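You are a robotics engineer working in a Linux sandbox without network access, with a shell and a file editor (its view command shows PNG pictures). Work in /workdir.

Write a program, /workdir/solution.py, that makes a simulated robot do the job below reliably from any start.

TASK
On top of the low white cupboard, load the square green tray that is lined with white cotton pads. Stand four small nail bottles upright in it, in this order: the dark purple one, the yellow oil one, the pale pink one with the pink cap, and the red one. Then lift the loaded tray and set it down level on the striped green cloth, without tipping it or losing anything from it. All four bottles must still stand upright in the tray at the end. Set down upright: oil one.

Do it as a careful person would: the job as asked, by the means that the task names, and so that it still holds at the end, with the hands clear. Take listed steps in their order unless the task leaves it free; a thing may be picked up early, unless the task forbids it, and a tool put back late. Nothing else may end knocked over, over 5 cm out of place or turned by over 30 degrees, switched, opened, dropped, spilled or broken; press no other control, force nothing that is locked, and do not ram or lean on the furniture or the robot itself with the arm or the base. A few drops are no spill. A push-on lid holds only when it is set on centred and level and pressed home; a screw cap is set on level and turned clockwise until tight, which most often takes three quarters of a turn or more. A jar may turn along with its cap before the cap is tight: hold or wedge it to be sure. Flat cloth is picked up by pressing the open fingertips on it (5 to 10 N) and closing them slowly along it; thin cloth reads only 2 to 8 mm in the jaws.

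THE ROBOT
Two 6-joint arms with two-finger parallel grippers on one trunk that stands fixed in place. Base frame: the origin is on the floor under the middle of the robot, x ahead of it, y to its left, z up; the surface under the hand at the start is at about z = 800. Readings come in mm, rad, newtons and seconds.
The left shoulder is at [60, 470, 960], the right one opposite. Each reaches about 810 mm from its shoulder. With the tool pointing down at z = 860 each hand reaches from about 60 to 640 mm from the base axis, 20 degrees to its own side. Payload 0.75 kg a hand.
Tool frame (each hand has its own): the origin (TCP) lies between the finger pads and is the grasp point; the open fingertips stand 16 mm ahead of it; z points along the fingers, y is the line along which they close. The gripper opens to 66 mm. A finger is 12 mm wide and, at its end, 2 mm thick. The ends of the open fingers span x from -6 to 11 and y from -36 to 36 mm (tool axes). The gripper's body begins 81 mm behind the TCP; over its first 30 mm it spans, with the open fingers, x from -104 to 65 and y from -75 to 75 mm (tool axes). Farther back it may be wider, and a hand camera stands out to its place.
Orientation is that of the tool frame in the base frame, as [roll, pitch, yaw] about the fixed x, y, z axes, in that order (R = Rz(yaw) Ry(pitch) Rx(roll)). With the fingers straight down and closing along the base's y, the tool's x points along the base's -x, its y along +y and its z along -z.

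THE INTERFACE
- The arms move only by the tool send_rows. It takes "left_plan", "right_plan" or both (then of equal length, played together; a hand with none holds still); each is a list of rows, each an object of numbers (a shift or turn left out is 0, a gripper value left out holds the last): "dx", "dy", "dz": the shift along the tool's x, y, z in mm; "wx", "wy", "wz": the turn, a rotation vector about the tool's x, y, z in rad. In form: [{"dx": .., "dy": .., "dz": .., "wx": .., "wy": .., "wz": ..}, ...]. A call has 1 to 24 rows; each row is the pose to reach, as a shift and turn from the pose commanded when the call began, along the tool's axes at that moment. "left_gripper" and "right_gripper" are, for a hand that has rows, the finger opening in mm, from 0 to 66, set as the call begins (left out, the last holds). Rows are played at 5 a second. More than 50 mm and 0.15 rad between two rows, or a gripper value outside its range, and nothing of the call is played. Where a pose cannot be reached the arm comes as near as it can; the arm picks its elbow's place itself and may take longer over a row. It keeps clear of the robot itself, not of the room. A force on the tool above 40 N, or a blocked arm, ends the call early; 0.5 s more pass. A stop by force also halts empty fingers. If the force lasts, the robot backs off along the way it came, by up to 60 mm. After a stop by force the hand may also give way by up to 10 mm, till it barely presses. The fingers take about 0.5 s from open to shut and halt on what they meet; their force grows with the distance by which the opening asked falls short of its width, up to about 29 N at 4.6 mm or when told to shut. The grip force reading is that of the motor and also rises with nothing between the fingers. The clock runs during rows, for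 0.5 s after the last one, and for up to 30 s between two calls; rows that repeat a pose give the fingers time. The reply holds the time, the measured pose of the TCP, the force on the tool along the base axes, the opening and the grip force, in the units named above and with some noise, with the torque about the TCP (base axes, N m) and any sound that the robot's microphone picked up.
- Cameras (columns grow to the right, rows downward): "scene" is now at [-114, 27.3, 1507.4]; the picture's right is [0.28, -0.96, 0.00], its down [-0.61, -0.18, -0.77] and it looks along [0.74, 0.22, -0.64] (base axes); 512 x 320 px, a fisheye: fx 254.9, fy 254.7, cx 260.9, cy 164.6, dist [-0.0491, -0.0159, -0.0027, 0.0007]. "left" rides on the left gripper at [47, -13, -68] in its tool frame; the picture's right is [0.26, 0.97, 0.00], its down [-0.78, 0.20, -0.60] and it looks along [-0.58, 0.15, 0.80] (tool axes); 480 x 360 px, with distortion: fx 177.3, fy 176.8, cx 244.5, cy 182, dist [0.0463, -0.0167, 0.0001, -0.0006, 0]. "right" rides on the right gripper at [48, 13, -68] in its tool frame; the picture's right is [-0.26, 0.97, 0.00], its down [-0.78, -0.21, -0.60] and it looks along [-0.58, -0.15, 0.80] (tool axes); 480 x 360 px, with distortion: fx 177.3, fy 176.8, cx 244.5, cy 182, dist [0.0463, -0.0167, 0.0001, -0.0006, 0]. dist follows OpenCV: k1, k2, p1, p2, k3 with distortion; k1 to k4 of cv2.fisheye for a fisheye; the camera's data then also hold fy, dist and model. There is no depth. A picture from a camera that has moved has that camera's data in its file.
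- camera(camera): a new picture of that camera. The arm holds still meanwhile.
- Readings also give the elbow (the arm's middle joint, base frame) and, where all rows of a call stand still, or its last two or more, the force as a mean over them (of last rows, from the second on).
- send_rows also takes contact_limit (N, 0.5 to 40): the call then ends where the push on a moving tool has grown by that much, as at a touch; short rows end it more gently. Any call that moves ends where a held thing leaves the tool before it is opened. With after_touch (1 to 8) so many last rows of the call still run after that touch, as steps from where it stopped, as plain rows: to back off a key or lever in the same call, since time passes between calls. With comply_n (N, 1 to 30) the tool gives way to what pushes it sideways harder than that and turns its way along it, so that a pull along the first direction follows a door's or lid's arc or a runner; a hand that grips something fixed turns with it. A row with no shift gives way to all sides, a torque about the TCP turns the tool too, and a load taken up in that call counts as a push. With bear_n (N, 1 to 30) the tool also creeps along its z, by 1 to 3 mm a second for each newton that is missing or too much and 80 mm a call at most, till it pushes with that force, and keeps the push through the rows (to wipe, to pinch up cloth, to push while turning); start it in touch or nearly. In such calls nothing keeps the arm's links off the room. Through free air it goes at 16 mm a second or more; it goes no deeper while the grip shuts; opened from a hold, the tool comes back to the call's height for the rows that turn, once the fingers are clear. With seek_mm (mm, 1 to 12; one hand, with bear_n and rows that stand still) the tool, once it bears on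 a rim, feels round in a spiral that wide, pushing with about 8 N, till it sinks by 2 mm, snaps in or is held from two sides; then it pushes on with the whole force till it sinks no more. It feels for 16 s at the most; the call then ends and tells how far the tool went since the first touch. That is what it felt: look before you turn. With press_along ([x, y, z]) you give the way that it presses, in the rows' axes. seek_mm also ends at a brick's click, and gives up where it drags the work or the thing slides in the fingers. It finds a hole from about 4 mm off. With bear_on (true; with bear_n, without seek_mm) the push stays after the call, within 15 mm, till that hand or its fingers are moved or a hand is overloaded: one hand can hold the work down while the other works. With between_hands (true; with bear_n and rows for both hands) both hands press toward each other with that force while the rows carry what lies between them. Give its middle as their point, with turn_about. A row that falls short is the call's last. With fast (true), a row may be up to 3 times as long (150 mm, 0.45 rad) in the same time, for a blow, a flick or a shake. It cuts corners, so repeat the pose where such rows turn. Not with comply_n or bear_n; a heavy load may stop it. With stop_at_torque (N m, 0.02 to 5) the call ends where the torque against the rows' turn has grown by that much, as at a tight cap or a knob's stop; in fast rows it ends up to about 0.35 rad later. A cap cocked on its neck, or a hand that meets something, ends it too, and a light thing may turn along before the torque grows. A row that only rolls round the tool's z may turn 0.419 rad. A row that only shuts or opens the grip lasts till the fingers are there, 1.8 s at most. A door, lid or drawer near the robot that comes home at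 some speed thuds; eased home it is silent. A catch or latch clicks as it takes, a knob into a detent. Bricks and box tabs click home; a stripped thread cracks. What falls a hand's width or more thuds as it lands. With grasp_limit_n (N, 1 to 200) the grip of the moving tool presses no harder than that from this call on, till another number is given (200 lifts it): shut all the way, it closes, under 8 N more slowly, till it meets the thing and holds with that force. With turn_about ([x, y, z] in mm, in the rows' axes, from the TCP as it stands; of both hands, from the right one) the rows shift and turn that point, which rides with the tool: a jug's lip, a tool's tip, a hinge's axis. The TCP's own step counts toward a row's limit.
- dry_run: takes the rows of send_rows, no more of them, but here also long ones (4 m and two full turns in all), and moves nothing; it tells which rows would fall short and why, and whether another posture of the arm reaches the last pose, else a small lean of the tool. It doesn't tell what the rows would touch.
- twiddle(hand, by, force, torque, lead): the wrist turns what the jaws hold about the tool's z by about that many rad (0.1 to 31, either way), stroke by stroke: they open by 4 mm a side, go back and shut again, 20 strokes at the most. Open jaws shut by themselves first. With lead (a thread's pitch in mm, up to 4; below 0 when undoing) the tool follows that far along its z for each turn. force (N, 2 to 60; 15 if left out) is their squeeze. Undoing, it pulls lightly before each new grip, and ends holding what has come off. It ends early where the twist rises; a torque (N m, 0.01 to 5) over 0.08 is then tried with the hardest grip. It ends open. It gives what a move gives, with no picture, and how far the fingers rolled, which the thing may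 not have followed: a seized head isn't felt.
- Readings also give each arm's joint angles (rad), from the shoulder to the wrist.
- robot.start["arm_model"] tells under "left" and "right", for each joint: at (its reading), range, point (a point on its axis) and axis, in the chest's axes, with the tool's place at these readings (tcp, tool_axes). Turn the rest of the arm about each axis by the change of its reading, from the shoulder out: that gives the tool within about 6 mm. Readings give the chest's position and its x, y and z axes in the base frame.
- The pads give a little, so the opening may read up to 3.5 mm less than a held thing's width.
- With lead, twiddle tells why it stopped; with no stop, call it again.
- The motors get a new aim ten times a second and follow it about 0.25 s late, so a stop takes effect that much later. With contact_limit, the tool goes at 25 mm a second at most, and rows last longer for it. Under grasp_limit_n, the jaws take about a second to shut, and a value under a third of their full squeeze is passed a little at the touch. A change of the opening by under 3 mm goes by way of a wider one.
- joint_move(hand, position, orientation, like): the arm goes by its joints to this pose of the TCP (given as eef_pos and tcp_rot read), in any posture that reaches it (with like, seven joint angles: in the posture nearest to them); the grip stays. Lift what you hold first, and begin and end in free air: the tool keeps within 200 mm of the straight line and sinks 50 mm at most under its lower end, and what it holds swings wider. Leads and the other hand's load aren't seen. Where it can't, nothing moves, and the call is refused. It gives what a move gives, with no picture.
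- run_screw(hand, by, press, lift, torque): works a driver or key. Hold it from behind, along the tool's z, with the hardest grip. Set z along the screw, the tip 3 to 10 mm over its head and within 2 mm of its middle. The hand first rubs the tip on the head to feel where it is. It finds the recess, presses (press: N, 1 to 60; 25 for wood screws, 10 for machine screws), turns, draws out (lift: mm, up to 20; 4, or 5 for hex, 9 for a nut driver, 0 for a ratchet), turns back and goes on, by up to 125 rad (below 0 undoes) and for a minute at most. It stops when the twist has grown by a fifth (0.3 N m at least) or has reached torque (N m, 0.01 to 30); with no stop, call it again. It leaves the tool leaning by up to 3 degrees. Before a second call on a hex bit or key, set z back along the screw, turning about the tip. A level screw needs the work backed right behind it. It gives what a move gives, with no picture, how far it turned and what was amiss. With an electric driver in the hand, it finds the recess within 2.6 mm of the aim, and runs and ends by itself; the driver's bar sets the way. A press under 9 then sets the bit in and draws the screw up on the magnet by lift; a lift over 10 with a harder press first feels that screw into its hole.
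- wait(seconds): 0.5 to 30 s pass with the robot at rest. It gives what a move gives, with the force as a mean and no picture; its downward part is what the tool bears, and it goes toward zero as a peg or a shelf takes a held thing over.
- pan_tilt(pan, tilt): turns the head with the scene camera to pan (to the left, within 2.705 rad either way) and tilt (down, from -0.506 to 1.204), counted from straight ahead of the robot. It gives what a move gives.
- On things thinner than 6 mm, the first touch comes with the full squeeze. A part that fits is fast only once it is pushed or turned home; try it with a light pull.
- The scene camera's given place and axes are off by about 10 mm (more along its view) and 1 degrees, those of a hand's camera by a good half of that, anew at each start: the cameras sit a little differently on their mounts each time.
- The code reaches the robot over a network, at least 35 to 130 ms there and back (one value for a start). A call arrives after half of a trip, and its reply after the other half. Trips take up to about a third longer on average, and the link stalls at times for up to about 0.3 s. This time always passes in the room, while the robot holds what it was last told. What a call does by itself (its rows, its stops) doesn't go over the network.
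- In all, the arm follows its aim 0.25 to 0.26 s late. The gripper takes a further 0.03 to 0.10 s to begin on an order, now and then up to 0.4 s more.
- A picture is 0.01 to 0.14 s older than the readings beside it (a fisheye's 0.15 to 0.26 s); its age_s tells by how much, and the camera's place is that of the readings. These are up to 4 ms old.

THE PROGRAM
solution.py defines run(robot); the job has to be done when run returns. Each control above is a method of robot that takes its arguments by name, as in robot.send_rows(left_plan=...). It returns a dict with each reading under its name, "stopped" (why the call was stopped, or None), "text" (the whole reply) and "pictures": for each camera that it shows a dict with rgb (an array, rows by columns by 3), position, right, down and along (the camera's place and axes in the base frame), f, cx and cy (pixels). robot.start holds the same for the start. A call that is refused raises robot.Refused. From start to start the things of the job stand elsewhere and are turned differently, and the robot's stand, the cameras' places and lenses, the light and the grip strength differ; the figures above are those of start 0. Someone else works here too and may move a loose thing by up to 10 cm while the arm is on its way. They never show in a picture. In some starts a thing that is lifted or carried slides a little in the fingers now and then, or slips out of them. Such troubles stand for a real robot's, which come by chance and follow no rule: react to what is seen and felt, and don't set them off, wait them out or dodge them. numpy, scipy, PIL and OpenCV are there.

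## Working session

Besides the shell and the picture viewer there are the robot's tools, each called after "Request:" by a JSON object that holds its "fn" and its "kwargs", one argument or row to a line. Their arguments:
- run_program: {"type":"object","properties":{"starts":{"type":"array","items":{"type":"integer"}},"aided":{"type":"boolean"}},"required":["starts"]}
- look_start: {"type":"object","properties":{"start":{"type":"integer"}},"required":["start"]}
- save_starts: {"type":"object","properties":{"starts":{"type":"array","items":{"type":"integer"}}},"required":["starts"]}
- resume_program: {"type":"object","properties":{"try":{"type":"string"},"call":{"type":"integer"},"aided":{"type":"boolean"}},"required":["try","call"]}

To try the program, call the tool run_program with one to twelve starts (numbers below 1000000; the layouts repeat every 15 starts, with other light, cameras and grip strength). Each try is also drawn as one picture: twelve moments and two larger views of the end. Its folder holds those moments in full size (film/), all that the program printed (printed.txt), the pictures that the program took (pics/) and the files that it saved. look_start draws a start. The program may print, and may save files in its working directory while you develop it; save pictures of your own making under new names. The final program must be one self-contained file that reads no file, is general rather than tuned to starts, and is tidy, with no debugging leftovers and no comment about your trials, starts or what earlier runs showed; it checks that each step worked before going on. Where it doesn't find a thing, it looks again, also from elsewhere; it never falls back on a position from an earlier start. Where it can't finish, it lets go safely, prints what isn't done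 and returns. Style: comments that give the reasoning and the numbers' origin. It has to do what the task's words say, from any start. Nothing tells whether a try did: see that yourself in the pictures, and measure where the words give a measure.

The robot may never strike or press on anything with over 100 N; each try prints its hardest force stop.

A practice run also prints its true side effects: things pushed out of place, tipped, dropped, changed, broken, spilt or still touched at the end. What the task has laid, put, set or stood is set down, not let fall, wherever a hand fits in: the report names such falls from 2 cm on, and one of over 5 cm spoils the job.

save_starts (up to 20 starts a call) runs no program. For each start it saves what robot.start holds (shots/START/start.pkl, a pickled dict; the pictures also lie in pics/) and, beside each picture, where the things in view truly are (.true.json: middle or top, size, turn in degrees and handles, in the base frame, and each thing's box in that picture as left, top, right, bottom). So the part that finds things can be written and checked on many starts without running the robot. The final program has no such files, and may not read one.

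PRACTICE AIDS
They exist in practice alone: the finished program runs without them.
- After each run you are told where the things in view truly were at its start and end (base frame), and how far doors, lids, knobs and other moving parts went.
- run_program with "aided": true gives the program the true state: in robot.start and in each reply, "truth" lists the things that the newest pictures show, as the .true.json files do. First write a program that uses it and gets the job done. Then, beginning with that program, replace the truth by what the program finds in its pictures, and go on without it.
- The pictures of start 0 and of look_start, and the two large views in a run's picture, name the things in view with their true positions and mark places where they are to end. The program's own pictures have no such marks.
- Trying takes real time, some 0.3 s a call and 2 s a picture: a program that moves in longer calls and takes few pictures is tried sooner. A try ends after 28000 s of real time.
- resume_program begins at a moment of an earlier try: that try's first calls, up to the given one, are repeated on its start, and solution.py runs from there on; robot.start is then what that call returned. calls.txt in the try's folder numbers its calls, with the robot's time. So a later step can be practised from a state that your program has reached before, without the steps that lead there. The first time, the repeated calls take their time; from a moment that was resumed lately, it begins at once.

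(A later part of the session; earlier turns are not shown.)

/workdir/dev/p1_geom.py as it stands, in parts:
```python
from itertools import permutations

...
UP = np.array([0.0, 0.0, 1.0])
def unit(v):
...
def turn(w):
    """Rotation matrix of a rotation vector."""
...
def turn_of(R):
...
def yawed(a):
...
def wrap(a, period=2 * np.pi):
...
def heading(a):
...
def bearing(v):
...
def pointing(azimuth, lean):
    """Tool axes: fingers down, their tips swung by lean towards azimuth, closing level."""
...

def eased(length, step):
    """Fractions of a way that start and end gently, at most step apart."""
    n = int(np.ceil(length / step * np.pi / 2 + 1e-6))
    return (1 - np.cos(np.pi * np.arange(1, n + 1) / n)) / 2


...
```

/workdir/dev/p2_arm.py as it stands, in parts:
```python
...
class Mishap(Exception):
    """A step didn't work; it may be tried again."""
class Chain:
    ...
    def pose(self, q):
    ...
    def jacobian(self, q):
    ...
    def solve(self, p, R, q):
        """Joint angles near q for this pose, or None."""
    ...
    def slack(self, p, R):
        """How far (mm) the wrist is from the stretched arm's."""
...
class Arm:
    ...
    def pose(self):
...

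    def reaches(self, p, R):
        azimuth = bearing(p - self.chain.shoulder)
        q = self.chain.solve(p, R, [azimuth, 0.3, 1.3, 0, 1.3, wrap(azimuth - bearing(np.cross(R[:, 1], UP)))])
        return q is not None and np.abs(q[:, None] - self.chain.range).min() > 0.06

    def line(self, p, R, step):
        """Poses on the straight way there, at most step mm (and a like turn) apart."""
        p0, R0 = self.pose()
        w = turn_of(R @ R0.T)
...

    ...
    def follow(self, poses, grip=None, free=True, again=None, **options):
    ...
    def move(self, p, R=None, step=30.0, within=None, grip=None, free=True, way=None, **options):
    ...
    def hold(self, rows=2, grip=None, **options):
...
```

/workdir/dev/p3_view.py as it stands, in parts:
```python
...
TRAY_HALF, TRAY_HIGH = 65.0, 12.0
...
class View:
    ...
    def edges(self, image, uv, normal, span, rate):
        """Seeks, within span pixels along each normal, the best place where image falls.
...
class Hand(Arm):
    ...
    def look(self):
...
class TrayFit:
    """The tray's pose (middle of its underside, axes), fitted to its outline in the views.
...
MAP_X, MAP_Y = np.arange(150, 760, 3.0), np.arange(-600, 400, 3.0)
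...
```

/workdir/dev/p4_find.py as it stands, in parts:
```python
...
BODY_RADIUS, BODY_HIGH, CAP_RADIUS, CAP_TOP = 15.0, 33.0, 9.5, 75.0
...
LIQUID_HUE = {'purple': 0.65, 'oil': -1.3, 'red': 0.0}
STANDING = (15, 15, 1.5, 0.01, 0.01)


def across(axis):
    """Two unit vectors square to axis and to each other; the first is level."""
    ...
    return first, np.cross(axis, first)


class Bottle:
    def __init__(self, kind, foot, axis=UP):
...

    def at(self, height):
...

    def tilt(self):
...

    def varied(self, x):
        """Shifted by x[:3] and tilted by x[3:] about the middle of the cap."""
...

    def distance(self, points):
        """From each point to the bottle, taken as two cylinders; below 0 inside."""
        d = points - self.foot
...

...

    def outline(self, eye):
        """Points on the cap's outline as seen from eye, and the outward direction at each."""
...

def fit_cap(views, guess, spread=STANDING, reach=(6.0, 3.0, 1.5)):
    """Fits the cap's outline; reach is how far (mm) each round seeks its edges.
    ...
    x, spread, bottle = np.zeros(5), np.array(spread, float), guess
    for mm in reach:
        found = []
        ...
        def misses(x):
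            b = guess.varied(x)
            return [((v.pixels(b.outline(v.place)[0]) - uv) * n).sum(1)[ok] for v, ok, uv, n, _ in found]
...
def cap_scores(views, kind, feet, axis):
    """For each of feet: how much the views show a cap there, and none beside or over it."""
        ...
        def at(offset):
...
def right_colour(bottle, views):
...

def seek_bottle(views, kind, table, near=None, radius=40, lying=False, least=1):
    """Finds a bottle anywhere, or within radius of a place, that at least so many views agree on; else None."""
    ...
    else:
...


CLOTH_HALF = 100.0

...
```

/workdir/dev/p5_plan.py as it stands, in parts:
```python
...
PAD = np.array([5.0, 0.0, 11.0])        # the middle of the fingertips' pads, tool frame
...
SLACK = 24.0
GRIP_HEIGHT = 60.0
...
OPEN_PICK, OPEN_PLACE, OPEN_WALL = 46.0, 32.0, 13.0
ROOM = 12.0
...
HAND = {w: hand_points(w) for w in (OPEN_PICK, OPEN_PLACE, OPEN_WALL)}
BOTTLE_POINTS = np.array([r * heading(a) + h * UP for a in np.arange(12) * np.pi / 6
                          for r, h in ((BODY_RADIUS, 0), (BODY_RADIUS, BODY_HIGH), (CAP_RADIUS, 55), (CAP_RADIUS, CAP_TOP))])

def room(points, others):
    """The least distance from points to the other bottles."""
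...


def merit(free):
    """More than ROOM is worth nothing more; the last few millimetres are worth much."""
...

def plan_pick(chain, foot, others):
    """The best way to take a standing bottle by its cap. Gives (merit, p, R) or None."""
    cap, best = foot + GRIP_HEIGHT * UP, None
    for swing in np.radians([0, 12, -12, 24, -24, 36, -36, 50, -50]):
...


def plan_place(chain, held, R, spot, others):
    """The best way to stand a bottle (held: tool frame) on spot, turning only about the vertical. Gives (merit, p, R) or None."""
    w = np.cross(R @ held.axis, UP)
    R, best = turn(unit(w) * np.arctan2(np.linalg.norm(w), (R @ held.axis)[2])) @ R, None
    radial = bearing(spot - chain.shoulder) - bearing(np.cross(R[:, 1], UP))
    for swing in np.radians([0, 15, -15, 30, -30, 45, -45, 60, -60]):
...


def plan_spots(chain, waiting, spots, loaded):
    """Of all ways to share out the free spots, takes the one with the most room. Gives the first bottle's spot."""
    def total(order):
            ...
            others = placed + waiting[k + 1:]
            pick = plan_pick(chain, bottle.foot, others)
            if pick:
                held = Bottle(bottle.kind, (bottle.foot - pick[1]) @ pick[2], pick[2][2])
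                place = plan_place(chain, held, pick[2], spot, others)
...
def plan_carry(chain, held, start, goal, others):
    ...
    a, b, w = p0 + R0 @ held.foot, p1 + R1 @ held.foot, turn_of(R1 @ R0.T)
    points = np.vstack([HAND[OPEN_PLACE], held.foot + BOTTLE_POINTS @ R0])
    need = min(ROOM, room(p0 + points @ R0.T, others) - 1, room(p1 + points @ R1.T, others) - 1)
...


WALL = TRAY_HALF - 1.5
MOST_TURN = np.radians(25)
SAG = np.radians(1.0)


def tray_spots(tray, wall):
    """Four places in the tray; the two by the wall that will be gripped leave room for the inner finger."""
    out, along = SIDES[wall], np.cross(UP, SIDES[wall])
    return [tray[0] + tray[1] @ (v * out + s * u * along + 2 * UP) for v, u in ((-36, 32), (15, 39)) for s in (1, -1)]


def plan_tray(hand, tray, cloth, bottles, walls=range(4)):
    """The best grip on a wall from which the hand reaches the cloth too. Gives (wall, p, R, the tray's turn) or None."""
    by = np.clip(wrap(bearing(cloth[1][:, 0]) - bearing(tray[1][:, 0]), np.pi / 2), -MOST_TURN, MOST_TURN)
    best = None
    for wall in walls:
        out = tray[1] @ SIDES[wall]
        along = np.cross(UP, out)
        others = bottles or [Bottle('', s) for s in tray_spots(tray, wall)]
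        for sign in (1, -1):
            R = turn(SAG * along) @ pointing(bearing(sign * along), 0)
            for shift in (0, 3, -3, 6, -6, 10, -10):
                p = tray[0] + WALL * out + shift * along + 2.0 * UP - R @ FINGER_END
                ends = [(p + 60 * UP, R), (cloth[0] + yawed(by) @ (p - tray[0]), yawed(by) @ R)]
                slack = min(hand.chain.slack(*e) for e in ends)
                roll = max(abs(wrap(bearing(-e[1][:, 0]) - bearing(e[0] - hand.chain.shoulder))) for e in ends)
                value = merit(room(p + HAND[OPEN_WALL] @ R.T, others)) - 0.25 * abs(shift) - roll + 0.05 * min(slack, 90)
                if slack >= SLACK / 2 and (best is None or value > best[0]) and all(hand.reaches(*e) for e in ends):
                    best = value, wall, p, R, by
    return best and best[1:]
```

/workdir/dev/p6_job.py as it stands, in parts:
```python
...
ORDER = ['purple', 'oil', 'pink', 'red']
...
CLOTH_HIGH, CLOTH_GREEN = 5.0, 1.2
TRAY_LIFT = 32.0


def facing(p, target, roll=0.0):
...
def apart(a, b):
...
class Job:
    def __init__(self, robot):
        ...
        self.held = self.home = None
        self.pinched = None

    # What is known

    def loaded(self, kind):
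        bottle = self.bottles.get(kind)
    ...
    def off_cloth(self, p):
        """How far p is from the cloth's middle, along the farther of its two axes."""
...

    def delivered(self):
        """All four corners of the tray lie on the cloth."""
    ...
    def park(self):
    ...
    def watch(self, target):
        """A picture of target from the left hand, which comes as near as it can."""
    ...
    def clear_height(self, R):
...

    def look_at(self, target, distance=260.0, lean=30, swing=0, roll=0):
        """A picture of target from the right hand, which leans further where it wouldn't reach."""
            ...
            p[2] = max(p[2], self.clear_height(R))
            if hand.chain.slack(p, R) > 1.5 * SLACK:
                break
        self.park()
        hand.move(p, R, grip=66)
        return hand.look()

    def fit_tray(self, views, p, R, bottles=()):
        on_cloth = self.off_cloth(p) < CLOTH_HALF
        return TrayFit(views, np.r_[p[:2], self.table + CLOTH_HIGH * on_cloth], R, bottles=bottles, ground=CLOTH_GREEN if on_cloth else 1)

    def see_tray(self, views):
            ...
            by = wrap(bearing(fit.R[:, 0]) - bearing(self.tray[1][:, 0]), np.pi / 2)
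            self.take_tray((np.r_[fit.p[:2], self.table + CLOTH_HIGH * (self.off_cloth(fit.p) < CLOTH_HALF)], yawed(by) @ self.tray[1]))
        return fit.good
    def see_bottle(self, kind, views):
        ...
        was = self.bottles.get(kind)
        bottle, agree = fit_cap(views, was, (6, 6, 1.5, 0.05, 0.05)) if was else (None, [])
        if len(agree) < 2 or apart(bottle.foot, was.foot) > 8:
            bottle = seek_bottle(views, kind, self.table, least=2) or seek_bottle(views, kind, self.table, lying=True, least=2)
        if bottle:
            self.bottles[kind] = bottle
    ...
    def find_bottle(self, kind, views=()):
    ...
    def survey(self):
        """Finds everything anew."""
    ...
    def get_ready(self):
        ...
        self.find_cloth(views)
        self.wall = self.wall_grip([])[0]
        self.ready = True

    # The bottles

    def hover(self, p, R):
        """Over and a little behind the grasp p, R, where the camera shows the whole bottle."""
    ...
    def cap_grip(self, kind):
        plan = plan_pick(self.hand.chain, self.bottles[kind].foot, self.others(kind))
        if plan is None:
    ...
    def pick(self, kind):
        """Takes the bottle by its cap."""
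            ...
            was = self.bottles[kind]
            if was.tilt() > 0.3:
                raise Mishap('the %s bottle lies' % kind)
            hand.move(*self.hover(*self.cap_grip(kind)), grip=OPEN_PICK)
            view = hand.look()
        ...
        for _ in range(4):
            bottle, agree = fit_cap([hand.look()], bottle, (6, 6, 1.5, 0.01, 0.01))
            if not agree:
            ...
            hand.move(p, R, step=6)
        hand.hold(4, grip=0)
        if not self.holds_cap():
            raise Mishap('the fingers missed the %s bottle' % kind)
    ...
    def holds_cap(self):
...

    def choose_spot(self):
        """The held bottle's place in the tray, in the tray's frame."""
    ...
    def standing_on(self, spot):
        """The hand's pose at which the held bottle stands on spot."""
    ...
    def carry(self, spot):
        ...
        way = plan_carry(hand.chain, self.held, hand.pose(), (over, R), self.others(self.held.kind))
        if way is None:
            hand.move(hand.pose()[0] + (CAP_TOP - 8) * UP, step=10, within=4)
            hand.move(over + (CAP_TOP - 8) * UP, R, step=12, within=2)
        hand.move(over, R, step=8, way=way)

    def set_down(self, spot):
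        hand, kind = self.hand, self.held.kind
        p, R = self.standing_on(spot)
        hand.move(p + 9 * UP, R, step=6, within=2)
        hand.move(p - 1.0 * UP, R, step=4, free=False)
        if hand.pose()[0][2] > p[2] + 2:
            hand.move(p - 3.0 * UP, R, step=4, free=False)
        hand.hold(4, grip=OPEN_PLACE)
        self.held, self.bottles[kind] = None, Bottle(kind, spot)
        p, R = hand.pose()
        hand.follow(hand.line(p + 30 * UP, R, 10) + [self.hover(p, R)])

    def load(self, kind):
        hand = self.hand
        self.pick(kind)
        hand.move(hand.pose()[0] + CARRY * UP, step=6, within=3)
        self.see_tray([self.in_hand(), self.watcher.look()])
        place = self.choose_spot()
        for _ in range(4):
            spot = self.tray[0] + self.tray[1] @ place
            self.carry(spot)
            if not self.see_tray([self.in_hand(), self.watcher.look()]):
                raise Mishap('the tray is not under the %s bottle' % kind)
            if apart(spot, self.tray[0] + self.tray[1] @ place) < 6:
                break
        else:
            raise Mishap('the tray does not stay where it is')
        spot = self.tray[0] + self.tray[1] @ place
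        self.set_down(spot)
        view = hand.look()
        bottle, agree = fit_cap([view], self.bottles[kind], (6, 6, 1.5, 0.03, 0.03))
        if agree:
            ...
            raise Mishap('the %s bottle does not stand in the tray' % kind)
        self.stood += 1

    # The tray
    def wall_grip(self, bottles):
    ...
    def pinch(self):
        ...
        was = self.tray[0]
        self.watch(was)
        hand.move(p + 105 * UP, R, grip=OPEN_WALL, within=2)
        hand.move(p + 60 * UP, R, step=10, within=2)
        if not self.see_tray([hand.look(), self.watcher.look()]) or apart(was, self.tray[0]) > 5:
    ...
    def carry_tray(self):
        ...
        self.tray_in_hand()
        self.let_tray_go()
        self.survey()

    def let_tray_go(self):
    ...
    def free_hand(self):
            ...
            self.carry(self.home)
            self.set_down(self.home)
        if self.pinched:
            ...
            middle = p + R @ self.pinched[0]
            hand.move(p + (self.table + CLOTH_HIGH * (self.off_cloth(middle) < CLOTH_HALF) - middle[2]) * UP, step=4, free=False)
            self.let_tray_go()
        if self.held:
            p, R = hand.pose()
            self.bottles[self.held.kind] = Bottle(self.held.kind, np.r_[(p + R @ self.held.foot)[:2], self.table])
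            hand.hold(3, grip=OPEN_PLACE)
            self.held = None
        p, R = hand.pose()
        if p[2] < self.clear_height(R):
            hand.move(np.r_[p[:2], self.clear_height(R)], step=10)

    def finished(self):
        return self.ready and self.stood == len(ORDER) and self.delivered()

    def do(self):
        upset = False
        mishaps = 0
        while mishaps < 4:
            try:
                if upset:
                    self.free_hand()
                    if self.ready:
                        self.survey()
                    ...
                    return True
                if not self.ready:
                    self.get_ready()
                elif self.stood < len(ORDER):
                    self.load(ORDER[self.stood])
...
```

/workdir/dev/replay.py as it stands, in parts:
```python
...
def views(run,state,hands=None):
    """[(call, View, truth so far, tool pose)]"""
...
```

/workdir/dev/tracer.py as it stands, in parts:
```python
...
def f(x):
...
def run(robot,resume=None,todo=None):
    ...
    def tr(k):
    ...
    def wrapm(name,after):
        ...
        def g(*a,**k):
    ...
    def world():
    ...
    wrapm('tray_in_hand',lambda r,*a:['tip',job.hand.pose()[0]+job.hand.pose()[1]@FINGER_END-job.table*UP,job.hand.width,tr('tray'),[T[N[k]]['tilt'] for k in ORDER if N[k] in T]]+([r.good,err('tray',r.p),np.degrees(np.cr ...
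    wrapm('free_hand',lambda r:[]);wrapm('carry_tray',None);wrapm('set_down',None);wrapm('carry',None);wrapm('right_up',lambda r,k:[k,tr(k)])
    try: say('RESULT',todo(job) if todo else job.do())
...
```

```bash
cd /workdir/dev; python - <<'E'
def sub(f,*pairs):
    s=open(f).read()
    for a,b in pairs:
        if isinstance(a,tuple):
            i=s.index(a[0]);j=s.index(a[1],i) if a[1] else len(s);s=s[:i]+b+s[j:]
        else:
            assert a in s,(f,a);s=s.replace(a,b)
    open(f,'w').write(s)
import inspect
open('edit.py','w').write('''def sub(f,*pairs):
    s=open(f).read()
    for a,b in pairs:
        if isinstance(a,tuple):
            i=s.index(a[0]);j=s.index(a[1],i) if a[1] else len(s);s=s[:i]+b+s[j:]
        else:
            assert a in s,(f,a);s=s.replace(a,b)
    open(f,'w').write(s)
''')
sub('p1_geom.py',('def eased(','''def levelling(a, b):
    """The least turn that takes the direction a to b."""
    w = np.cross(a, b)
    return turn(unit(w) * np.arctan2(np.linalg.norm(w), a @ b))


def eased('''))
sub('p2_arm.py',(('    def reaches(','    def line('),'''    def posture(self, p, R):
        """The joint angles for this pose with the wrist bent downward and no joint at its end, or None."""
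        if self.chain.slack(p, R) < 8:
            return None
        azimuth = bearing(p - self.chain.hand_length * R[:, 2] - self.chain.shoulder)
        q = self.chain.solve(p, R, [azimuth, 0.3, 1.3, 0, 1.3, wrap(azimuth - bearing(np.cross(R[:, 1], UP)))])
        return q if q is not None and np.abs(q[:, None] - self.chain.range).min() > 0.1 and q[4] > 0.2 and abs(q[3]) < 1.7 else None

    def sweep(self, p, R, step):
        """Poses on the way there with all joints turning evenly, which twists none past its end; the height changes evenly too."""
        start, end = self.q + self.offset, self.posture(p, R)
        if end is None:
            raise Mishap('the %s arm cannot reach %s' % (self.side, np.round(p)))
        rates = np.array([self.chain.jacobian(start + t * (end - start)) @ (end - start) for t in (0, 0.5, 1)])
        length = max(np.linalg.norm(rates[:, :3], axis=1).max(), 280 * np.linalg.norm(rates[:, 3:], axis=1).max())
        poses, z = [], self.pose()[0][2]
        for t in eased(length, step):
            place, axes = self.chain.pose(start + t * (end - start))
            poses.append((np.r_[place[:2], z + t * (p[2] - z)], axes))
        return poses

'''))
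sub('p4_find.py',("STANDING = (15, 15, 1.5, 0.01, 0.01)","STANDING, FALLEN = (15, 15, 1.5, 0.01, 0.01, 0.01), (15, 15, 6, 0.12, 0.12, 0.2)"),
(('def across(','class Bottle'),''),
(('    def varied(','    def distance'),'''    def varied(self, shift, w):
        """Shifted, and turned about the middle of the cap."""
        axis = turn(w) @ self.axis
        return Bottle(self.kind, self.at(55.0) + shift - 55 * axis, axis)

    def placed(self, p, R):
        """The bottle, given in the frame p, R, in the base frame."""
        return Bottle(self.kind, p + R @ self.foot, R @ self.axis)

    def seen_from(self, p, R):
        return Bottle(self.kind, (self.foot - p) @ R, self.axis @ R)

    def points(self):
        rings = [r * heading(a) + h * UP for a in np.arange(12) * np.pi / 6
                 for r, h in ((BODY_RADIUS, 0), (BODY_RADIUS, BODY_HIGH), (CAP_RADIUS, 55), (CAP_RADIUS, CAP_TOP))]
        return self.foot + rings @ levelling(UP, self.axis).T

'''),
(('def fit_cap(','    for mm in reach'),'''def fit_cap(views, guess, spread=STANDING, axes=np.eye(3), reach=(6.0, 3.0, 1.5)):
    """Fits the cap's outline. spread: how far it may be shifted along, and turned about, the axes;
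    reach: how far (mm) each round seeks its edges. Gives the bottle and the views that agree with it."""
    x, spread, bottle = np.zeros(6), np.array(spread, float), guess
'''),("guess.varied(x)","guess.varied(axes @ x[:3], axes @ x[3:])"),
(('def seek_bottle(','CLOTH_HALF = '),'''def attitudes(kinds, step):
    return [(height, np.cos(up) * heading(a) + np.sin(up) * UP) for height, up in kinds for a in np.radians(np.arange(0, 360, step))]


UPRIGHT = [(0.0, UP)]
FLAT = attitudes([(BODY_RADIUS, 0.0)], 15)
PROPPED = attitudes([(16, 0.14), (15, 0.36), (27, -0.26)], 15) + attitudes([(7, 1.15)], 30)


def seek_bottle(views, kind, table, near=None, radius=40, ways=UPRIGHT, least=1):
    """Finds a bottle anywhere, or within radius of a place, that at least so many views agree on; else None."""
    if near is None:
        xs, ys = MAP_X, MAP_Y
    else:
        xs, ys = (c + np.arange(-radius, radius + 1, 3.0) for c in near[:2])
    grid = np.stack(np.meshgrid(xs, ys, [table], indexing='ij'), -1)[:, :, 0]
    guesses = []
    for height, axis in ways:
        feet = grid + height * UP
        score = cap_scores(views, kind, feet, axis)
        peaks = (score == cv2.dilate(score, np.ones((7, 7), np.uint8))) & (score > 0.15)
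        guesses += [(s, Bottle(kind, foot, axis)) for s, foot in zip(score[peaks], feet[peaks])]
    guesses = (g for _, g in sorted(guesses, key=lambda g: -g[0])[:60 * len(ways)] if right_colour(g, views))
    found = []
    for guess in islice(guesses, 6 if ways is UPRIGHT else 12):
        bottle, agree = fit_cap(views, guess, STANDING if ways is UPRIGHT else FALLEN)
        if len(agree) >= least and right_colour(bottle, agree):
            found.append((len(agree), bottle))
    return max(found, key=lambda f: f[0])[1] if found else None


'''))
sub('p1_geom.py',("from itertools import permutations","from itertools import islice, permutations, product"))
sub('p5_plan.py',(("BOTTLE_POINTS =","def room"),"\n\n"),("held.foot + BOTTLE_POINTS @ R0","held.points()"),
("def plan_pick(chain, foot, others):","def plan_pick(chain, bottle, others):"),("cap, best = foot + GRIP_HEIGHT * UP, None","cap, best = bottle.at(GRIP_HEIGHT), None"),
("plan_pick(chain, bottle.foot, others)","plan_pick(chain, bottle, others)"),
("held = Bottle(bottle.kind, (bottle.foot - pick[1]) @ pick[2], pick[2][2])","held = bottle.seen_from(*pick[1:])"),
('''    w = np.cross(R @ held.axis, UP)
    R, best = turn(unit(w) * np.arctan2(np.linalg.norm(w), (R @ held.axis)[2])) @ R, None
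''','''    R, best = levelling(R @ held.axis, UP) @ R, None
'''),("all(hand.reaches(*e) for e in ends)","all(hand.posture(*e) is not None for e in ends)"),
("WALL = TRAY_HALF - 1.5\n",'''WALL = TRAY_HALF - 1.5
RAISE_LEAN = np.radians(38)


def rim_distance(points, tray):
    """The least distance from points to the tray's walls."""
    local = (points - tray[0]) @ tray[1]
    return np.maximum(np.abs(np.abs(local[:, :2]).max(1) - WALL) - 1.5, local[:, 2] - TRAY_HIGH).min()


def plan_raise(hand, bottle, others, tray):
    """How to stand a lying bottle up where it is: the hand takes the cap leaning towards the foot, and turns over the foot's edge.
    Gives the hand's poses, the grasp first, or None."""
    axis = unit(bottle.axis * [1, 1, 0])
    R = pointing(bearing(axis), -RAISE_LEAN)
    p = bottle.at(GRIP_HEIGHT) - R @ PAD
    edge, w = bottle.foot - BODY_RADIUS * UP, turn_of(levelling(bottle.axis, UP))
    poses = [(p, R)] + [(edge + 12 * UP + turn(t * w) @ (p - edge), turn(t * w) @ R) for t in np.r_[0, eased(90, 6)]]
    points = np.vstack([HAND[OPEN_PICK], bottle.seen_from(p, R).points()])
    for p, R in poses[::3] + poses[-1:] + [(poses[0][0] + 80 * UP, poses[0][1])]:
        if hand.chain.slack(p, R) < SLACK or min(room(p + points @ R.T, others), rim_distance(p + points @ R.T, tray)) < 8 \\
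                or hand.posture(p, R) is None:
            return None
    return poses if np.abs((edge - tray[0]) @ tray[1])[:2].max() > TRAY_HALF + 45 else None


def plan_fetch(hand, bottle, beds, others, tray, floor, back):
    """The best way to take a fallen bottle and lay it as one of beds. Unknown things stand beyond x = back.
    Gives (opening, grasp, laying pose) or None."""
    level, options = unit(bottle.axis * [1, 1, 0]), []
    for sign, pitch, roll in product((1, -1), np.radians(np.arange(-40, 41, 10)), np.radians(np.arange(-40, 41, 8))):
        R = turn(roll * level) @ pointing(bearing(sign * level), pitch)
        for height, width in ((GRIP_HEIGHT, OPEN_PLACE), (68.0, OPEN_PLACE), (17.0, OPEN_PICK)):
            p = bottle.at(height) - R @ PAD
            if hand.chain.slack(p + 60 * UP, R) < SLACK:
                continue
            points = p + HAND[width] @ R.T
            p[2] += max(floor + 3 - points[:, 2].min(), 0)
            rise = np.linalg.norm(bottle.at(height) - R @ PAD - p)
            points = np.vstack([p + (HAND[width] - [0, 0, k]) @ R.T for k in (0, 25)])
            free = min(room(points, others), 3 * rim_distance(points, tray), np.maximum(back - points[:, 0], points[:, 2] - floor - 140).min())
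            if rise < 5 and free > 1:
                options.append((merit(free) - 5 * abs(roll) - 2 * abs(pitch) - rise - 0.1 * abs(height - GRIP_HEIGHT), width, p, R))
    for _, width, p, R in sorted(options, key=lambda o: -o[0]):
        start = hand.posture(p, R)
        if start is None or hand.posture(p + 90 * UP, R) is None:
            continue
        held, ends = bottle.seen_from(p, R), []
        for bed in beds:
            turned = yawed(bearing(bed.axis) - bearing(level)) @ levelling(bottle.axis, level) @ R
            there = bed.foot - turned @ held.foot
            end = hand.posture(there, turned)
            if end is not None and hand.chain.slack(there + 90 * UP, turned) > SLACK and room(there + HAND[width] @ turned.T, others) > ROOM:
                ends.append((np.abs(end - start).sum(), there, turned))
        if ends:
            return width, (p, R), min(ends, key=lambda e: e[0])[1:]
    return None


'''))
sub('p6_job.py',
("        self.pinched = None\n\n    # What","        self.pinched = None\n        self.benches = self.back = None\n        self.carried = False\n\n    # What"),
("    def delivered(self):",'''    def ground(self, p):
        """The point under p on the cupboard, or on the cloth."""
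        return np.r_[p[:2], self.table + CLOTH_HIGH * (self.off_cloth(p) < CLOTH_HALF)]

    def delivered(self):'''),
("    def look_at(self",'''    def go(self, p, R, grip):
        """Takes the empty hand there, over all the bottles."""
        self.park()
        self.hand.follow([(np.r_[p[:2], max(p[2], self.clear_height(R) - 4)], R) for p, R in self.hand.sweep(p, R, 30)], grip)

    def look_at(self'''),
('''            if hand.chain.slack(p, R) > 1.5 * SLACK:
                break
        self.park()
        hand.move(p, R, grip=66)
''','''            if hand.chain.slack(p, R) > 1.5 * SLACK and hand.posture(p, R) is not None:
                self.go(p, R, 66)
                break
'''),
('''        on_cloth = self.off_cloth(p) < CLOTH_HALF
        return TrayFit(views, np.r_[p[:2], self.table + CLOTH_HIGH * on_cloth], R, bottles=bottles, ground=CLOTH_GREEN if on_cloth else 1)''',
'''        return TrayFit(views, self.ground(p), R, bottles=bottles, ground=CLOTH_GREEN if self.off_cloth(p) < CLOTH_HALF else 1)'''),
("np.r_[fit.p[:2], self.table + CLOTH_HIGH * (self.off_cloth(fit.p) < CLOTH_HALF)]","self.ground(fit.p)"),
('''        bottle, agree = fit_cap(views, was, (6, 6, 1.5, 0.05, 0.05)) if was else (None, [])
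        if len(agree) < 2 or apart(bottle.foot, was.foot) > 8:
            bottle = seek_bottle(views, kind, self.table, least=2) or seek_bottle(views, kind, self.table, lying=True, least=2)
''','''        bottle, agree = fit_cap(views, was, (6, 6, 2, 0.05, 0.05, 0.1)) if was else (None, [])
        if len(agree) < 2 or apart(bottle.foot, was.foot) > 8:
            bottle = seek_bottle(views, kind, self.table, least=2)
        if not bottle and len(views) > 2:
            bottle = was and seek_bottle(views[-4:], kind, self.table, was.foot, 150, FLAT + PROPPED, 3) \\
                or seek_bottle(views[-4:], kind, self.table, ways=FLAT, least=3)
'''),
("        self.wall = self.wall_grip([])[0]\n","        self.wall = self.wall_grip([])[0]\n        self.benches = [self.tray[0]]\n        self.back = max(b.foot[0] for b in self.bottles.values()) + 45\n"),
("plan_pick(self.hand.chain, self.bottles[kind].foot,","plan_pick(self.hand.chain, self.bottles[kind],"),
("            if was.tilt() > 0.3:","            if was.tilt() > FALLEN_TILT:"),
("hand.move(*self.hover(*self.cap_grip(kind)), grip=OPEN_PICK)","self.go(*self.hover(*self.cap_grip(kind)), OPEN_PICK)"),
("(6, 6, 1.5, 0.01, 0.01))","(6, 6, 1.5, 0.01, 0.01, 0.01))"),("(6, 6, 1.5, 0.03, 0.03))","(6, 6, 1.5, 0.03, 0.03, 0.01))"),
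(('        hand.hold(4, grip=0)\n        if not self.holds_cap','    def choose_spot'),'''        self.grip(bottle)
        self.home = bottle.foot

    def grip(self, bottle):
        """Shuts the fingers on the bottle, which they bring into their middle plane."""
        self.hand.hold(4, grip=0)
        if not self.holding():
            raise Mishap('the fingers missed the %s bottle' % bottle.kind)
        held = bottle.seen_from(*self.hand.pose())
        self.held = Bottle(bottle.kind, held.foot * [1, 0, 1], held.axis * [1, 0, 1])

    def holding(self):
        return 12 < self.hand.width < 2 * BODY_RADIUS + 1

    def in_hand(self):
        """Sees where the bottle now sits in the fingers: it can slide and turn in their middle plane only. Gives the view."""
        p, R = self.hand.pose()
        if not self.holding():
            raise Mishap('the %s bottle has slipped out' % self.held.kind)
        view, was = self.hand.look(), self.held.placed(p, R)
        axes = np.c_[np.cross(R[:, 1], was.axis), R[:, 1], was.axis]
        bottle, agree = fit_cap([view], was, (1, 1, 5, 0.002, 0.04, 0.002), axes, (8.0, 4.0, 2.5, 1.5))
        if agree:
            held = bottle.seen_from(p, R)
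            self.held = Bottle(held.kind, held.foot * [1, 0, 1], held.axis * [1, 0, 1])
        return view

'''),
(('        if way is None:\n','    def load('),'''        if way is None:
            self.hop(over, R)
        hand.move(over, R, step=8, way=way)

    def hop(self, p, R):
        """Takes the held bottle over the pose p, R, at the least height at which nothing is in its way."""
        hand, others = self.hand, self.others(self.held.kind)
        points, way = np.vstack([HAND[OPEN_PLACE], self.held.points()]), hand.sweep(p, R, 16)
        for lift in range(20, 130, 10):
            clouds = [place + lift * UP + points @ axes.T for place, axes in way]
            if min(min(room(c, others), c[:, 2].min() - self.table - TRAY_HIGH) for c in clouds) > ROOM:
                break
        hand.move(hand.pose()[0] + lift * UP, step=8, within=4)
        hand.follow([(place + lift * UP, axes) for place, axes in way])

    def put_down(self, p, R, width=OPEN_PLACE):
        """Lowers the held bottle till it rests, with the hand at p, R, and lets go of it."""
        hand = self.hand
        hand.move(p + 9 * UP, R, step=6, within=2)
        hand.move(p - 1.0 * UP, R, step=4, free=False)
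        if hand.pose()[0][2] > p[2] + 2:
            hand.move(p - 3.0 * UP, R, step=4, free=False)
        hand.hold(4, grip=width)
        self.held, self.bottles[self.held.kind] = None, self.held.placed(p, R)

    def set_down(self, p, R):
        self.put_down(p, R)
        p, R = self.hand.pose()
        self.hand.follow(self.hand.line(p + 30 * UP, R, 10) + [self.hover(p, R)])

'''),
("        self.set_down(spot)\n","        self.set_down(*self.standing_on(spot))\n"),("self.set_down(self.home)","self.set_down(*self.standing_on(self.home))"),("self.holds_cap()","self.holding()"),
("        self.stood += 1\n",'''        self.stood, self.carried = self.stood + 1, False

    # A fallen bottle

    def take_fallen(self, kind, width, p, R):
        """Comes down along the fingers to the grasp p, R, corrects it by a close look, and grips."""
        hand, was = self.hand, self.bottles[kind]
        near = p - 28 * R[:, 2]
        self.go(np.r_[near[:2], max(near[2], self.clear_height(R))], R, width)
        hand.move(near, R, step=10, within=2)
        bottle, agree = fit_cap([hand.look()], was, (6, 6, 1, 0.02, 0.02, 0.08))
        if not agree:
            bottle = was
        p = p + (bottle.at(50.0) - was.at(50.0)) * [1, 1, 0]
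        hand.move(p, R, step=6, within=2.5)
        self.grip(bottle)
        self.home = None

    def fetch(self, kind):
        """Lays a fallen bottle where there is room to stand it up: across the arm, which can then swing the hand from side to side."""
        hand, bottle, others = self.hand, self.bottles[kind], self.others(kind)
        beds = []
        for bench, swing in product([self.cloth[0]] + self.benches, np.radians([90, -90, 65, -65, 115, -115])):
            axis = heading(bearing(bench - hand.chain.shoulder) + swing)
            bed = Bottle(kind, self.ground(bench) + BODY_RADIUS * UP, axis)
            if all(plan_raise(hand, bed.varied(0, a * UP), others, self.tray) for a in (-0.15, 0.15)):
                beds.append(bed)
        plan = plan_fetch(hand, bottle, beds, others, self.tray, self.ground(bottle.foot)[2] + 2, self.back)
        if plan is None:
            raise Mishap('the fallen %s bottle cannot be got at' % kind)
        width, grasp, (p, R) = plan
        self.take_fallen(kind, width, *grasp)
        self.hop(p, R)
        self.put_down(p, R, width)
        hand.move(p - 28 * R[:, 2], R, step=8)
        self.rise()
        self.find_bottle(kind, [self.watcher.look()])

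    def right_up(self, kind):
        hand = self.hand
        way = plan_raise(hand, self.bottles[kind], self.others(kind), self.tray)
        if way is None:
            self.fetch(kind)
            way = plan_raise(hand, self.bottles[kind], self.others(kind), self.tray)
        if way is None:
            raise Mishap('the fallen %s bottle has rolled away' % kind)
        self.take_fallen(kind, OPEN_PICK, *way[0])
        hand.follow(way[1:])
        self.in_hand()
        p, R = hand.pose()
        foot, R = self.ground(self.held.placed(p, R).foot), levelling(R @ self.held.axis, UP) @ R
        self.set_down(foot - R @ self.held.foot, R)
        self.find_bottle(kind, [hand.look()])
        if self.bottles[kind].tilt() > FALLEN_TILT:
            raise Mishap('the %s bottle has fallen again' % kind)
'''),
("TRAY_LIFT = 32.0\n","TRAY_LIFT = 32.0\nFALLEN_TILT = 0.65\n"),
("        hand.move(p + 105 * UP, R, grip=OPEN_WALL, within=2)\n",""),("        self.watch(was)\n","        self.go(p + 105 * UP, R, OPEN_WALL)\n        self.watch(was)\n        hand.move(p + 105 * UP, R, within=2)\n"),
("        self.let_tray_go()\n        self.survey()","        self.let_tray_go()\n        self.carried = True\n        self.survey()"),
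("        if self.held and self.holding():\n","        if self.held and self.holding() and self.home is not None:\n"),
("(self.table + CLOTH_HIGH * (self.off_cloth(middle) < CLOTH_HALF) - middle[2]) * UP","self.ground(middle) - middle"),
(("        if self.held:\n            p, R = hand.pose()","    def do("),'''        if self.held:
            p, R = hand.pose()
            bottle = self.held.placed(p, R)
            p = p + (self.ground(bottle.foot)[2] - bottle.points()[:, 2].min()) * UP
            if self.holding():
                self.put_down(p, R, OPEN_PICK)
            else:
                hand.hold(3, grip=OPEN_PLACE)
                self.held, self.bottles[bottle.kind] = None, self.held.placed(p, R)
        self.rise()

    def rise(self):
        p, R = self.hand.pose()
        if p[2] < self.clear_height(R):
            self.hand.move(np.r_[p[:2], self.clear_height(R)], step=10)

    def finished(self):
        return self.ready and self.stood == len(ORDER) and self.carried and self.delivered()

'''),
("                if not self.ready:\n                    self.get_ready()\n","                fallen = [k for k, b in self.bottles.items() if b.tilt() > FALLEN_TILT]\n                if not self.ready:\n                    self.get_ready()\n                elif fallen:\n                    self.right_up(fallen[0])\n"))
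sub('tracer.py',("wrapm('right_up',lambda r,k:[k,tr(k)])","wrapm('right_up',lambda r,k:[k,tr(k)]);wrapm('fetch',lambda r,k:[k,job.bottles[k].at(23),job.bottles[k].axis*100,tr(k)]);wrapm('take_fallen',lambda r,*a:world());wrapm('put_down',None)"))
E
cat > an18.py <<'E'
# feasibility of fetch/raise for random fallen bottles
from replay import *
from p6_job import *
import time,sys
H,k=load(None,'/workdir/runs/014_start5/state.pkl');hand=H['right'];z=k['table'];rng=np.random.default_rng(int(sys.argv[1]))
homes=np.array([[545,-90,z],[545,10,z],[500,100,z],[390,110,z]]);n=ok=0;t0=time.time()
for it in range(int(sys.argv[2])):
    sh=np.array([[0,0,0]]*9+[[-50,0,0]]*3+[[50,-50,0],[-50,-50,0],[-50,-100,0]])[rng.integers(15)]
    tray=(np.array([rng.uniform(405,437),rng.uniform(-75,-8),z])+sh,yawed(rng.uniform(0,1.57)));cloth=(np.array([427,-252,z])+sh,np.eye(3))
    wall=plan_tray(hand,tray,cloth,[])[0];B=[Bottle(kk,h+sh) for kk,h in zip(ORDER,homes)];spots=tray_spots(tray,wall);m=rng.integers(4)
    for j in range(m+1):
        s=plan_spots(hand.chain,B[j:],spots,B[:j]);spots=[x for x in spots if x is not s]
        if j<m:B[j]=Bottle(ORDER[j],s)
    others=B[:m]+B[m+1:]
    for _ in range(100):
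        c=B[m].foot+rng.uniform()*(s-B[m].foot)+rng.normal(0,20,3);c[2]=z+15;b=Bottle('x',c,heading(rng.uniform(0,6.28)))
        if room(b.points(),others)>0 and rim_distance(b.at(np.arange(0,36,3.))-8*UP,tray)>10:break
    beds=[]
    for bench,sw in product([cloth[0]],np.radians([90,-90,65,-65,115,-115])):
        bed=Bottle('x',bench+20*UP,heading(bearing(bench-hand.chain.shoulder)+sw))
        if all(plan_raise(hand,bed.varied(0,a*UP),others,tray) for a in(-.15,.15)):beds.append(bed)
    r=plan_raise(hand,b,others,tray) or plan_fetch(hand,b,beds,others,tray,z+2,545+45+sh[0]);n+=1;ok+=bool(r)
    d=b.at(40)-hand.chain.shoulder
    if not r:print(m,sh[:2],'beds',len(beds),b.at(40)[:2].round(),'r %.0f ang %.0f'%(np.hypot(*d[:2]),np.degrees(wrap(bearing(b.axis)-bearing(d)))),'intray %.0f'%np.abs((b.at(40)-tray[0])@tray[1])[:2].max())
print(ok,n,time.time()-t0)
E
python an18.py 0 60
```

```text
1 [0 0] beds 5 [508.  45.] r 682 ang 92 intray 93
1 [ -50 -100] beds 5 [ 535. -109.] r 597 ang -81 intray 111
1 [0 0] beds 4 [559.   4.] r 688 ang -89 intray 145
1 [0 0] beds 5 [571.  68.] r 742 ang 19 intray 123
3 [0 0] beds 5 [421.  -3.] r 590 ang -115 intray 16
2 [-50   0] beds 5 [471.  54.] r 666 ang -101 intray 109
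2 [0 0] beds 5 [528. 100.] r 738 ang -42 intray 122
2 [0 0] beds 5 [549.  41.] r 708 ang -100 intray 145
1 [0 0] beds 5 [562.   8.] r 694 ang -81 intray 138
2 [0 0] beds 5 [556. 122.] r 772 ang -1 intray 183
50 60 47.28565311431885
```

```bash
cd /workdir; cat > solution.py <<'E'
import sys; sys.path.insert(0,'/workdir/dev')
import tracer
def todo(job):
    job.benches=[job.tray[0]]; job.back=590; job.survey(); return job.do()
def run(robot): tracer.run(robot, ('014_start5',118), todo)
E
```

```text
(no output)
```

Request:
{"fn": "resume_program", "kwargs": {
  "try": "runs/014_start5",
  "call": 118,
  "aided": true
}}

```text
start 5: the program ran to its end; ended at 267 s after 27 calls; force stops 0; side effects: red polish tipped; picture: runs/015_start5/film.png
truly, at the start (base frame, mm): plum polish bottle middle [545.0, -90.0, 823.0], turned -90.0 degrees; pad tray top [431.0, -25.0, 804.0], turned -107.0 degrees; cuticle oil bottle middle [545.0, 10.0, 823.0], turned -90.0 degrees; pink gel bottle middle [500.0, 100.0, 823.0], turned -90.0 degrees; red polish bottle middle [390.0, 110.0, 823.0], turned -90.0 degrees; cotton pad tray middle [431.0, -25.0, 806.0], turned -107.0 degrees; small terry cloth middle [427.0, -252.0, 803.0], its own corners [[328.0, -148.0, 803.0], [322.0, -346.0, 803.0], [521.0, -352.0, 803.0], [527.0, -155.0, 803.0]], 100% lying open; spray bottle trigger middle [363.0, 310.0, 1025.0], turned to -0.0 degrees (shut 0.0, open 20.0); red polish brush middle [390.0, 110.0, 841.0], turned -90.0 degrees; spray bottle middle [400.0, 310.0, 935.0], turned 0.0 degrees; pink gel brush middle [500.0, 100.0, 841.0], turned -90.0 degrees; plum polish brush middle [545.0, -90.0, 841.0], turned -90.0 degrees; cotton pad middle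 [397.0, -50.0, 802.0], its own corners [[380.0, -15.0, 802.0], [367.0, -64.0, 802.0], [413.0, -84.0, 802.0], [427.0, -35.0, 802.0]], 100% lying open; cotton pad middle [455.0, -66.0, 802.0], its own corners [[435.0, -34.0, 802.0], [426.0, -83.0, 802.0], [475.0, -99.0, 802.0], [483.0, -49.0, 802.0]], 100% lying open; cotton pad middle [414.0, 8.0, 802.0], its own corners [[399.0, 43.0, 802.0], [383.0, -4.0, 802.0], [428.0, -28.0, 802.0], [444.0, 20.0, 802.0]], 100% lying open; cotton pad middle [472.0, -9.0, 802.0], its own corners [[453.0, 25.0, 802.0], [442.0, -25.0, 802.0], [490.0, -43.0, 802.0], [501.0, 6.0, 802.0]], 100% lying open
truly, at the end (base frame, mm): plum polish bottle middle [466.0, -49.0, 825.0], turned -82.0 degrees; pad tray top [431.0, -26.0, 804.0], turned -106.0 degrees; cuticle oil bottle middle [473.0, 2.0, 825.0], turned -72.0 degrees; pink gel bottle middle [394.0, -32.0, 825.0], turned -88.0 degrees; red polish bottle middle [409.0, -236.0, 819.0], turned -124.0 degrees; cotton pad tray middle [431.0, -26.0, 806.0], turned -106.0 degrees; small terry cloth middle [427.0, -252.0, 803.0], its own corners [[328.0, -148.0, 803.0], [322.0, -346.0, 803.0], [521.0, -352.0, 803.0], [527.0, -155.0, 803.0]], 100% lying open; red polish brush middle [394.0, -226.0, 818.0], turned -124.0 degrees; cotton pad middle [455.0, -67.0, 802.0], its own corners [[435.0, -34.0, 802.0], [426.0, -84.0, 802.0], [475.0, -99.0, 802.0], [483.0, -49.0, 802.0]], 100% lying open; cotton pad middle [397.0, -50.0, 802.0], its own corners [[380.0, -15.0, 802.0], [367.0, -64.0, 802.0], [413.0, -84.0, 802.0], [427.0, -36.0, 802.0]], 100% lying open; pink gel brush middle [394.0, -32.0, 843.0], turned -88.0 degrees; plum polish brush middle [466.0, -49.0, 843.0], turned -82.0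 degrees; cotton pad middle [472.0, -9.0, 802.0], its own corners [[453.0, 24.0, 802.0], [442.0, -25.0, 802.0], [490.0, -43.0, 802.0], [501.0, 7.0, 802.0]], 100% lying open; cotton pad middle [413.0, 7.0, 802.0], its own corners [[398.0, 42.0, 802.0], [383.0, -5.0, 802.0], [428.0, -28.0, 802.0], [444.0, 20.0, 802.0]], 100% lying open; cuticle oil brush middle [473.0, 2.0, 843.0], turned -72.0 degrees; spray bottle middle [400.0, 310.0, 935.0], turned 0.0 degrees
truly, parts that move: spray bottle trigger turns from 0 (shut) to 20 (open) degrees: -0 at the start, -0 to -0 on the way, -0 at the end; body lotion pump bottle pump slides from 0 (shut) to 13 (open) mm: -0 at the start, -0 to -0 on the way, -0 at the end
AttributeError("'NoneType' object has no attribute 'kind'")
```

```bash
cd /workdir; cut -c1-230 runs/015*/trace.txt
```

```text
7 211s survey tray (0.2,-2.1,0.0) cloth (2.0,-3.0,0.0) (-0.3,-3.7,-0.9) (1.9,-2.8,-0.9) (-0.2,-2.0,-0.5) (13.0,18.6,22.0) 3 False true (431.0,-26.0,800.0) tilt 0 yaw -106.0
17 237s take_fallen red tool (-53.7,0.0,18.6) err (13.3,18.0,22.1) tilt 92.5 true (369.0,69.0,792.0) tilt 92 yaw -31.0 w 17.1
Traceback (most recent call last):
  File "/workdir/dev/tracer.py", line 50, in run
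    try: say('RESULT',todo(job) if todo else job.do())
                      ~~~~^^^^^
  File "solution.py", line 4, in todo
    job.benches=[job.tray[0]]; job.back=590; job.survey(); return job.do()
                                                                  ~~~~~~^^
  File "/workdir/dev/p6_job.py", line 547, in do
    self.right_up(fallen[0])
    ~~~~~~~~~~~~~^^^^^^^^^^^
  File "/workdir/dev/tracer.py", line 31, in g
    try:r=m(*a,**k)
          ~^^^^^^^^
  File "/workdir/dev/p6_job.py", line 418, in right_up
    self.fetch(kind)
    ~~~~~~~~~~^^^^^^
  File "/workdir/dev/tracer.py", line 31, in g
    try:r=m(*a,**k)
          ~^^^^^^^^
  File "/workdir/dev/p6_job.py", line 409, in fetch
    self.put_down(p, R, width)
    ~~~~~~~~~~~~~^^^^^^^^^^^^^
  File "/workdir/dev/tracer.py", line 31, in g
    try:r=m(*a,**k)
          ~^^^^^^^^
  File "/workdir/dev/p6_job.py", line 344, in put_down
    self.held, self.bottles[self.held.kind] = None, self.held.placed(p, R)
                            ^^^^^^^^^^^^^^
AttributeError: 'NoneType' object has no attribute 'kind'
```

```bash
cd /workdir/dev; python - <<'E'
from edit import sub
sub('p6_job.py',("self.held, self.bottles[self.held.kind] = None, self.held.placed(p, R)","self.bottles[self.held.kind] = self.held.placed(p, R)\n        self.held = None"),
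("self.held, self.bottles[bottle.kind] = None, self.held.placed(p, R)","self.bottles[bottle.kind], self.held = self.held.placed(p, R), None"))
E
```

```text
(no output)
```

Request:
{"fn": "resume_program", "kwargs": {
  "try": "runs/014_start5",
  "call": 118,
  "aided": true
}}

```text
start 5: the program ran to its end; ended at 450 s after 124 calls; force stops 0; side effects: none; picture: runs/016_start5/film.png
truly, at the start (base frame, mm): plum polish bottle middle [545.0, -90.0, 823.0], turned -90.0 degrees; pad tray top [431.0, -25.0, 804.0], turned -107.0 degrees; cuticle oil bottle middle [545.0, 10.0, 823.0], turned -90.0 degrees; pink gel bottle middle [500.0, 100.0, 823.0], turned -90.0 degrees; red polish bottle middle [390.0, 110.0, 823.0], turned -90.0 degrees; cotton pad tray middle [431.0, -25.0, 806.0], turned -107.0 degrees; small terry cloth middle [427.0, -252.0, 803.0], its own corners [[328.0, -148.0, 803.0], [322.0, -346.0, 803.0], [521.0, -352.0, 803.0], [527.0, -155.0, 803.0]], 100% lying open; spray bottle trigger middle [363.0, 310.0, 1025.0], turned to -0.0 degrees (shut 0.0, open 20.0); red polish brush middle [390.0, 110.0, 841.0], turned -90.0 degrees; spray bottle middle [400.0, 310.0, 935.0], turned 0.0 degrees; pink gel brush middle [500.0, 100.0, 841.0], turned -90.0 degrees; plum polish brush middle [545.0, -90.0, 841.0], turned -90.0 degrees; cotton pad middle [397.0, -50.0, 802.0], its own corners [[380.0, -15.0, 802.0], [367.0, -64.0, 802.0], [413.0, -84.0, 802.0], [427.0, -35.0, 802.0]], 100% lying open; cotton pad middle [455.0, -66.0, 802.0], its own corners [[435.0, -34.0, 802.0], [426.0, -83.0, 802.0], [475.0, -99.0, 802.0], [483.0, -49.0, 802.0]], 100% lying open; cotton pad middle [414.0, 8.0, 802.0], its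 own corners [[399.0, 43.0, 802.0], [383.0, -4.0, 802.0], [428.0, -28.0, 802.0], [444.0, 20.0, 802.0]], 100% lying open; cotton pad middle [472.0, -9.0, 802.0], its own corners [[453.0, 25.0, 802.0], [442.0, -25.0, 802.0], [490.0, -43.0, 802.0], [501.0, 6.0, 802.0]], 100% lying open
truly, at the end (base frame, mm): plum polish bottle middle [470.0, -256.0, 830.0], turned -64.0 degrees; pad tray top [430.0, -241.0, 809.0], turned -90.0 degrees; cuticle oil bottle middle [461.0, -206.0, 830.0], turned -53.0 degrees; pink gel bottle middle [399.0, -265.0, 830.0], turned -72.0 degrees; red polish bottle middle [397.0, -209.0, 830.0], turned -84.0 degrees; cotton pad tray middle [430.0, -241.0, 811.0], turned -90.0 degrees; small terry cloth middle [427.0, -252.0, 803.0], its own corners [[328.0, -148.0, 803.0], [322.0, -346.0, 803.0], [521.0, -352.0, 803.0], [527.0, -155.0, 803.0]], 100% lying open; pink gel brush middle [399.0, -265.0, 848.0], turned -72.0 degrees; red polish brush middle [397.0, -209.0, 848.0], turned -84.0 degrees; plum polish brush middle [470.0, -256.0, 848.0], turned -64.0 degrees; cuticle oil brush middle [461.0, -206.0, 848.0], turned -53.0 degrees; spray bottle middle [400.0, 310.0, 935.0], turned 0.0 degrees; cotton pad middle [407.0, -279.0, 807.0], its own corners [[380.0, -255.0, 807.0], [385.0, -304.0, 807.0], [434.0, -301.0, 807.0], [428.0, -254.0, 807.0]], 100% lying open; cotton pad middle [403.0, -219.0, 807.0], its own corners [[377.0, -191.0, 807.0], [378.0, -241.0, 807.0], [428.0, -248.0, 807.0], [427.0, -197.0, 807.0]], 100% lying open; cotton pad middle [466.0, -275.0, 808.0], its own corners [[436.0, -251.0, 807.0], [445.0, -301.0, 807.0], [493.0, -298.0, 817.0], [487.0, -250.0, 807.0]], 100% lying open; cotton pad middle [463.0, -216.0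, 807.0], its own corners [[434.0, -190.0, 807.0], [440.0, -240.0, 807.0], [491.0, -242.0, 807.0], [485.0, -192.0, 807.0]], 100% lying open
truly, parts that move: spray bottle trigger turns from 0 (shut) to 20 (open) degrees: -0 at the start, -0 to -0 on the way, -0 at the end; body lotion pump bottle pump slides from 0 (shut) to 13 (open) mm: -0 at the start, -0 to -0 on the way, -0 at the end
```

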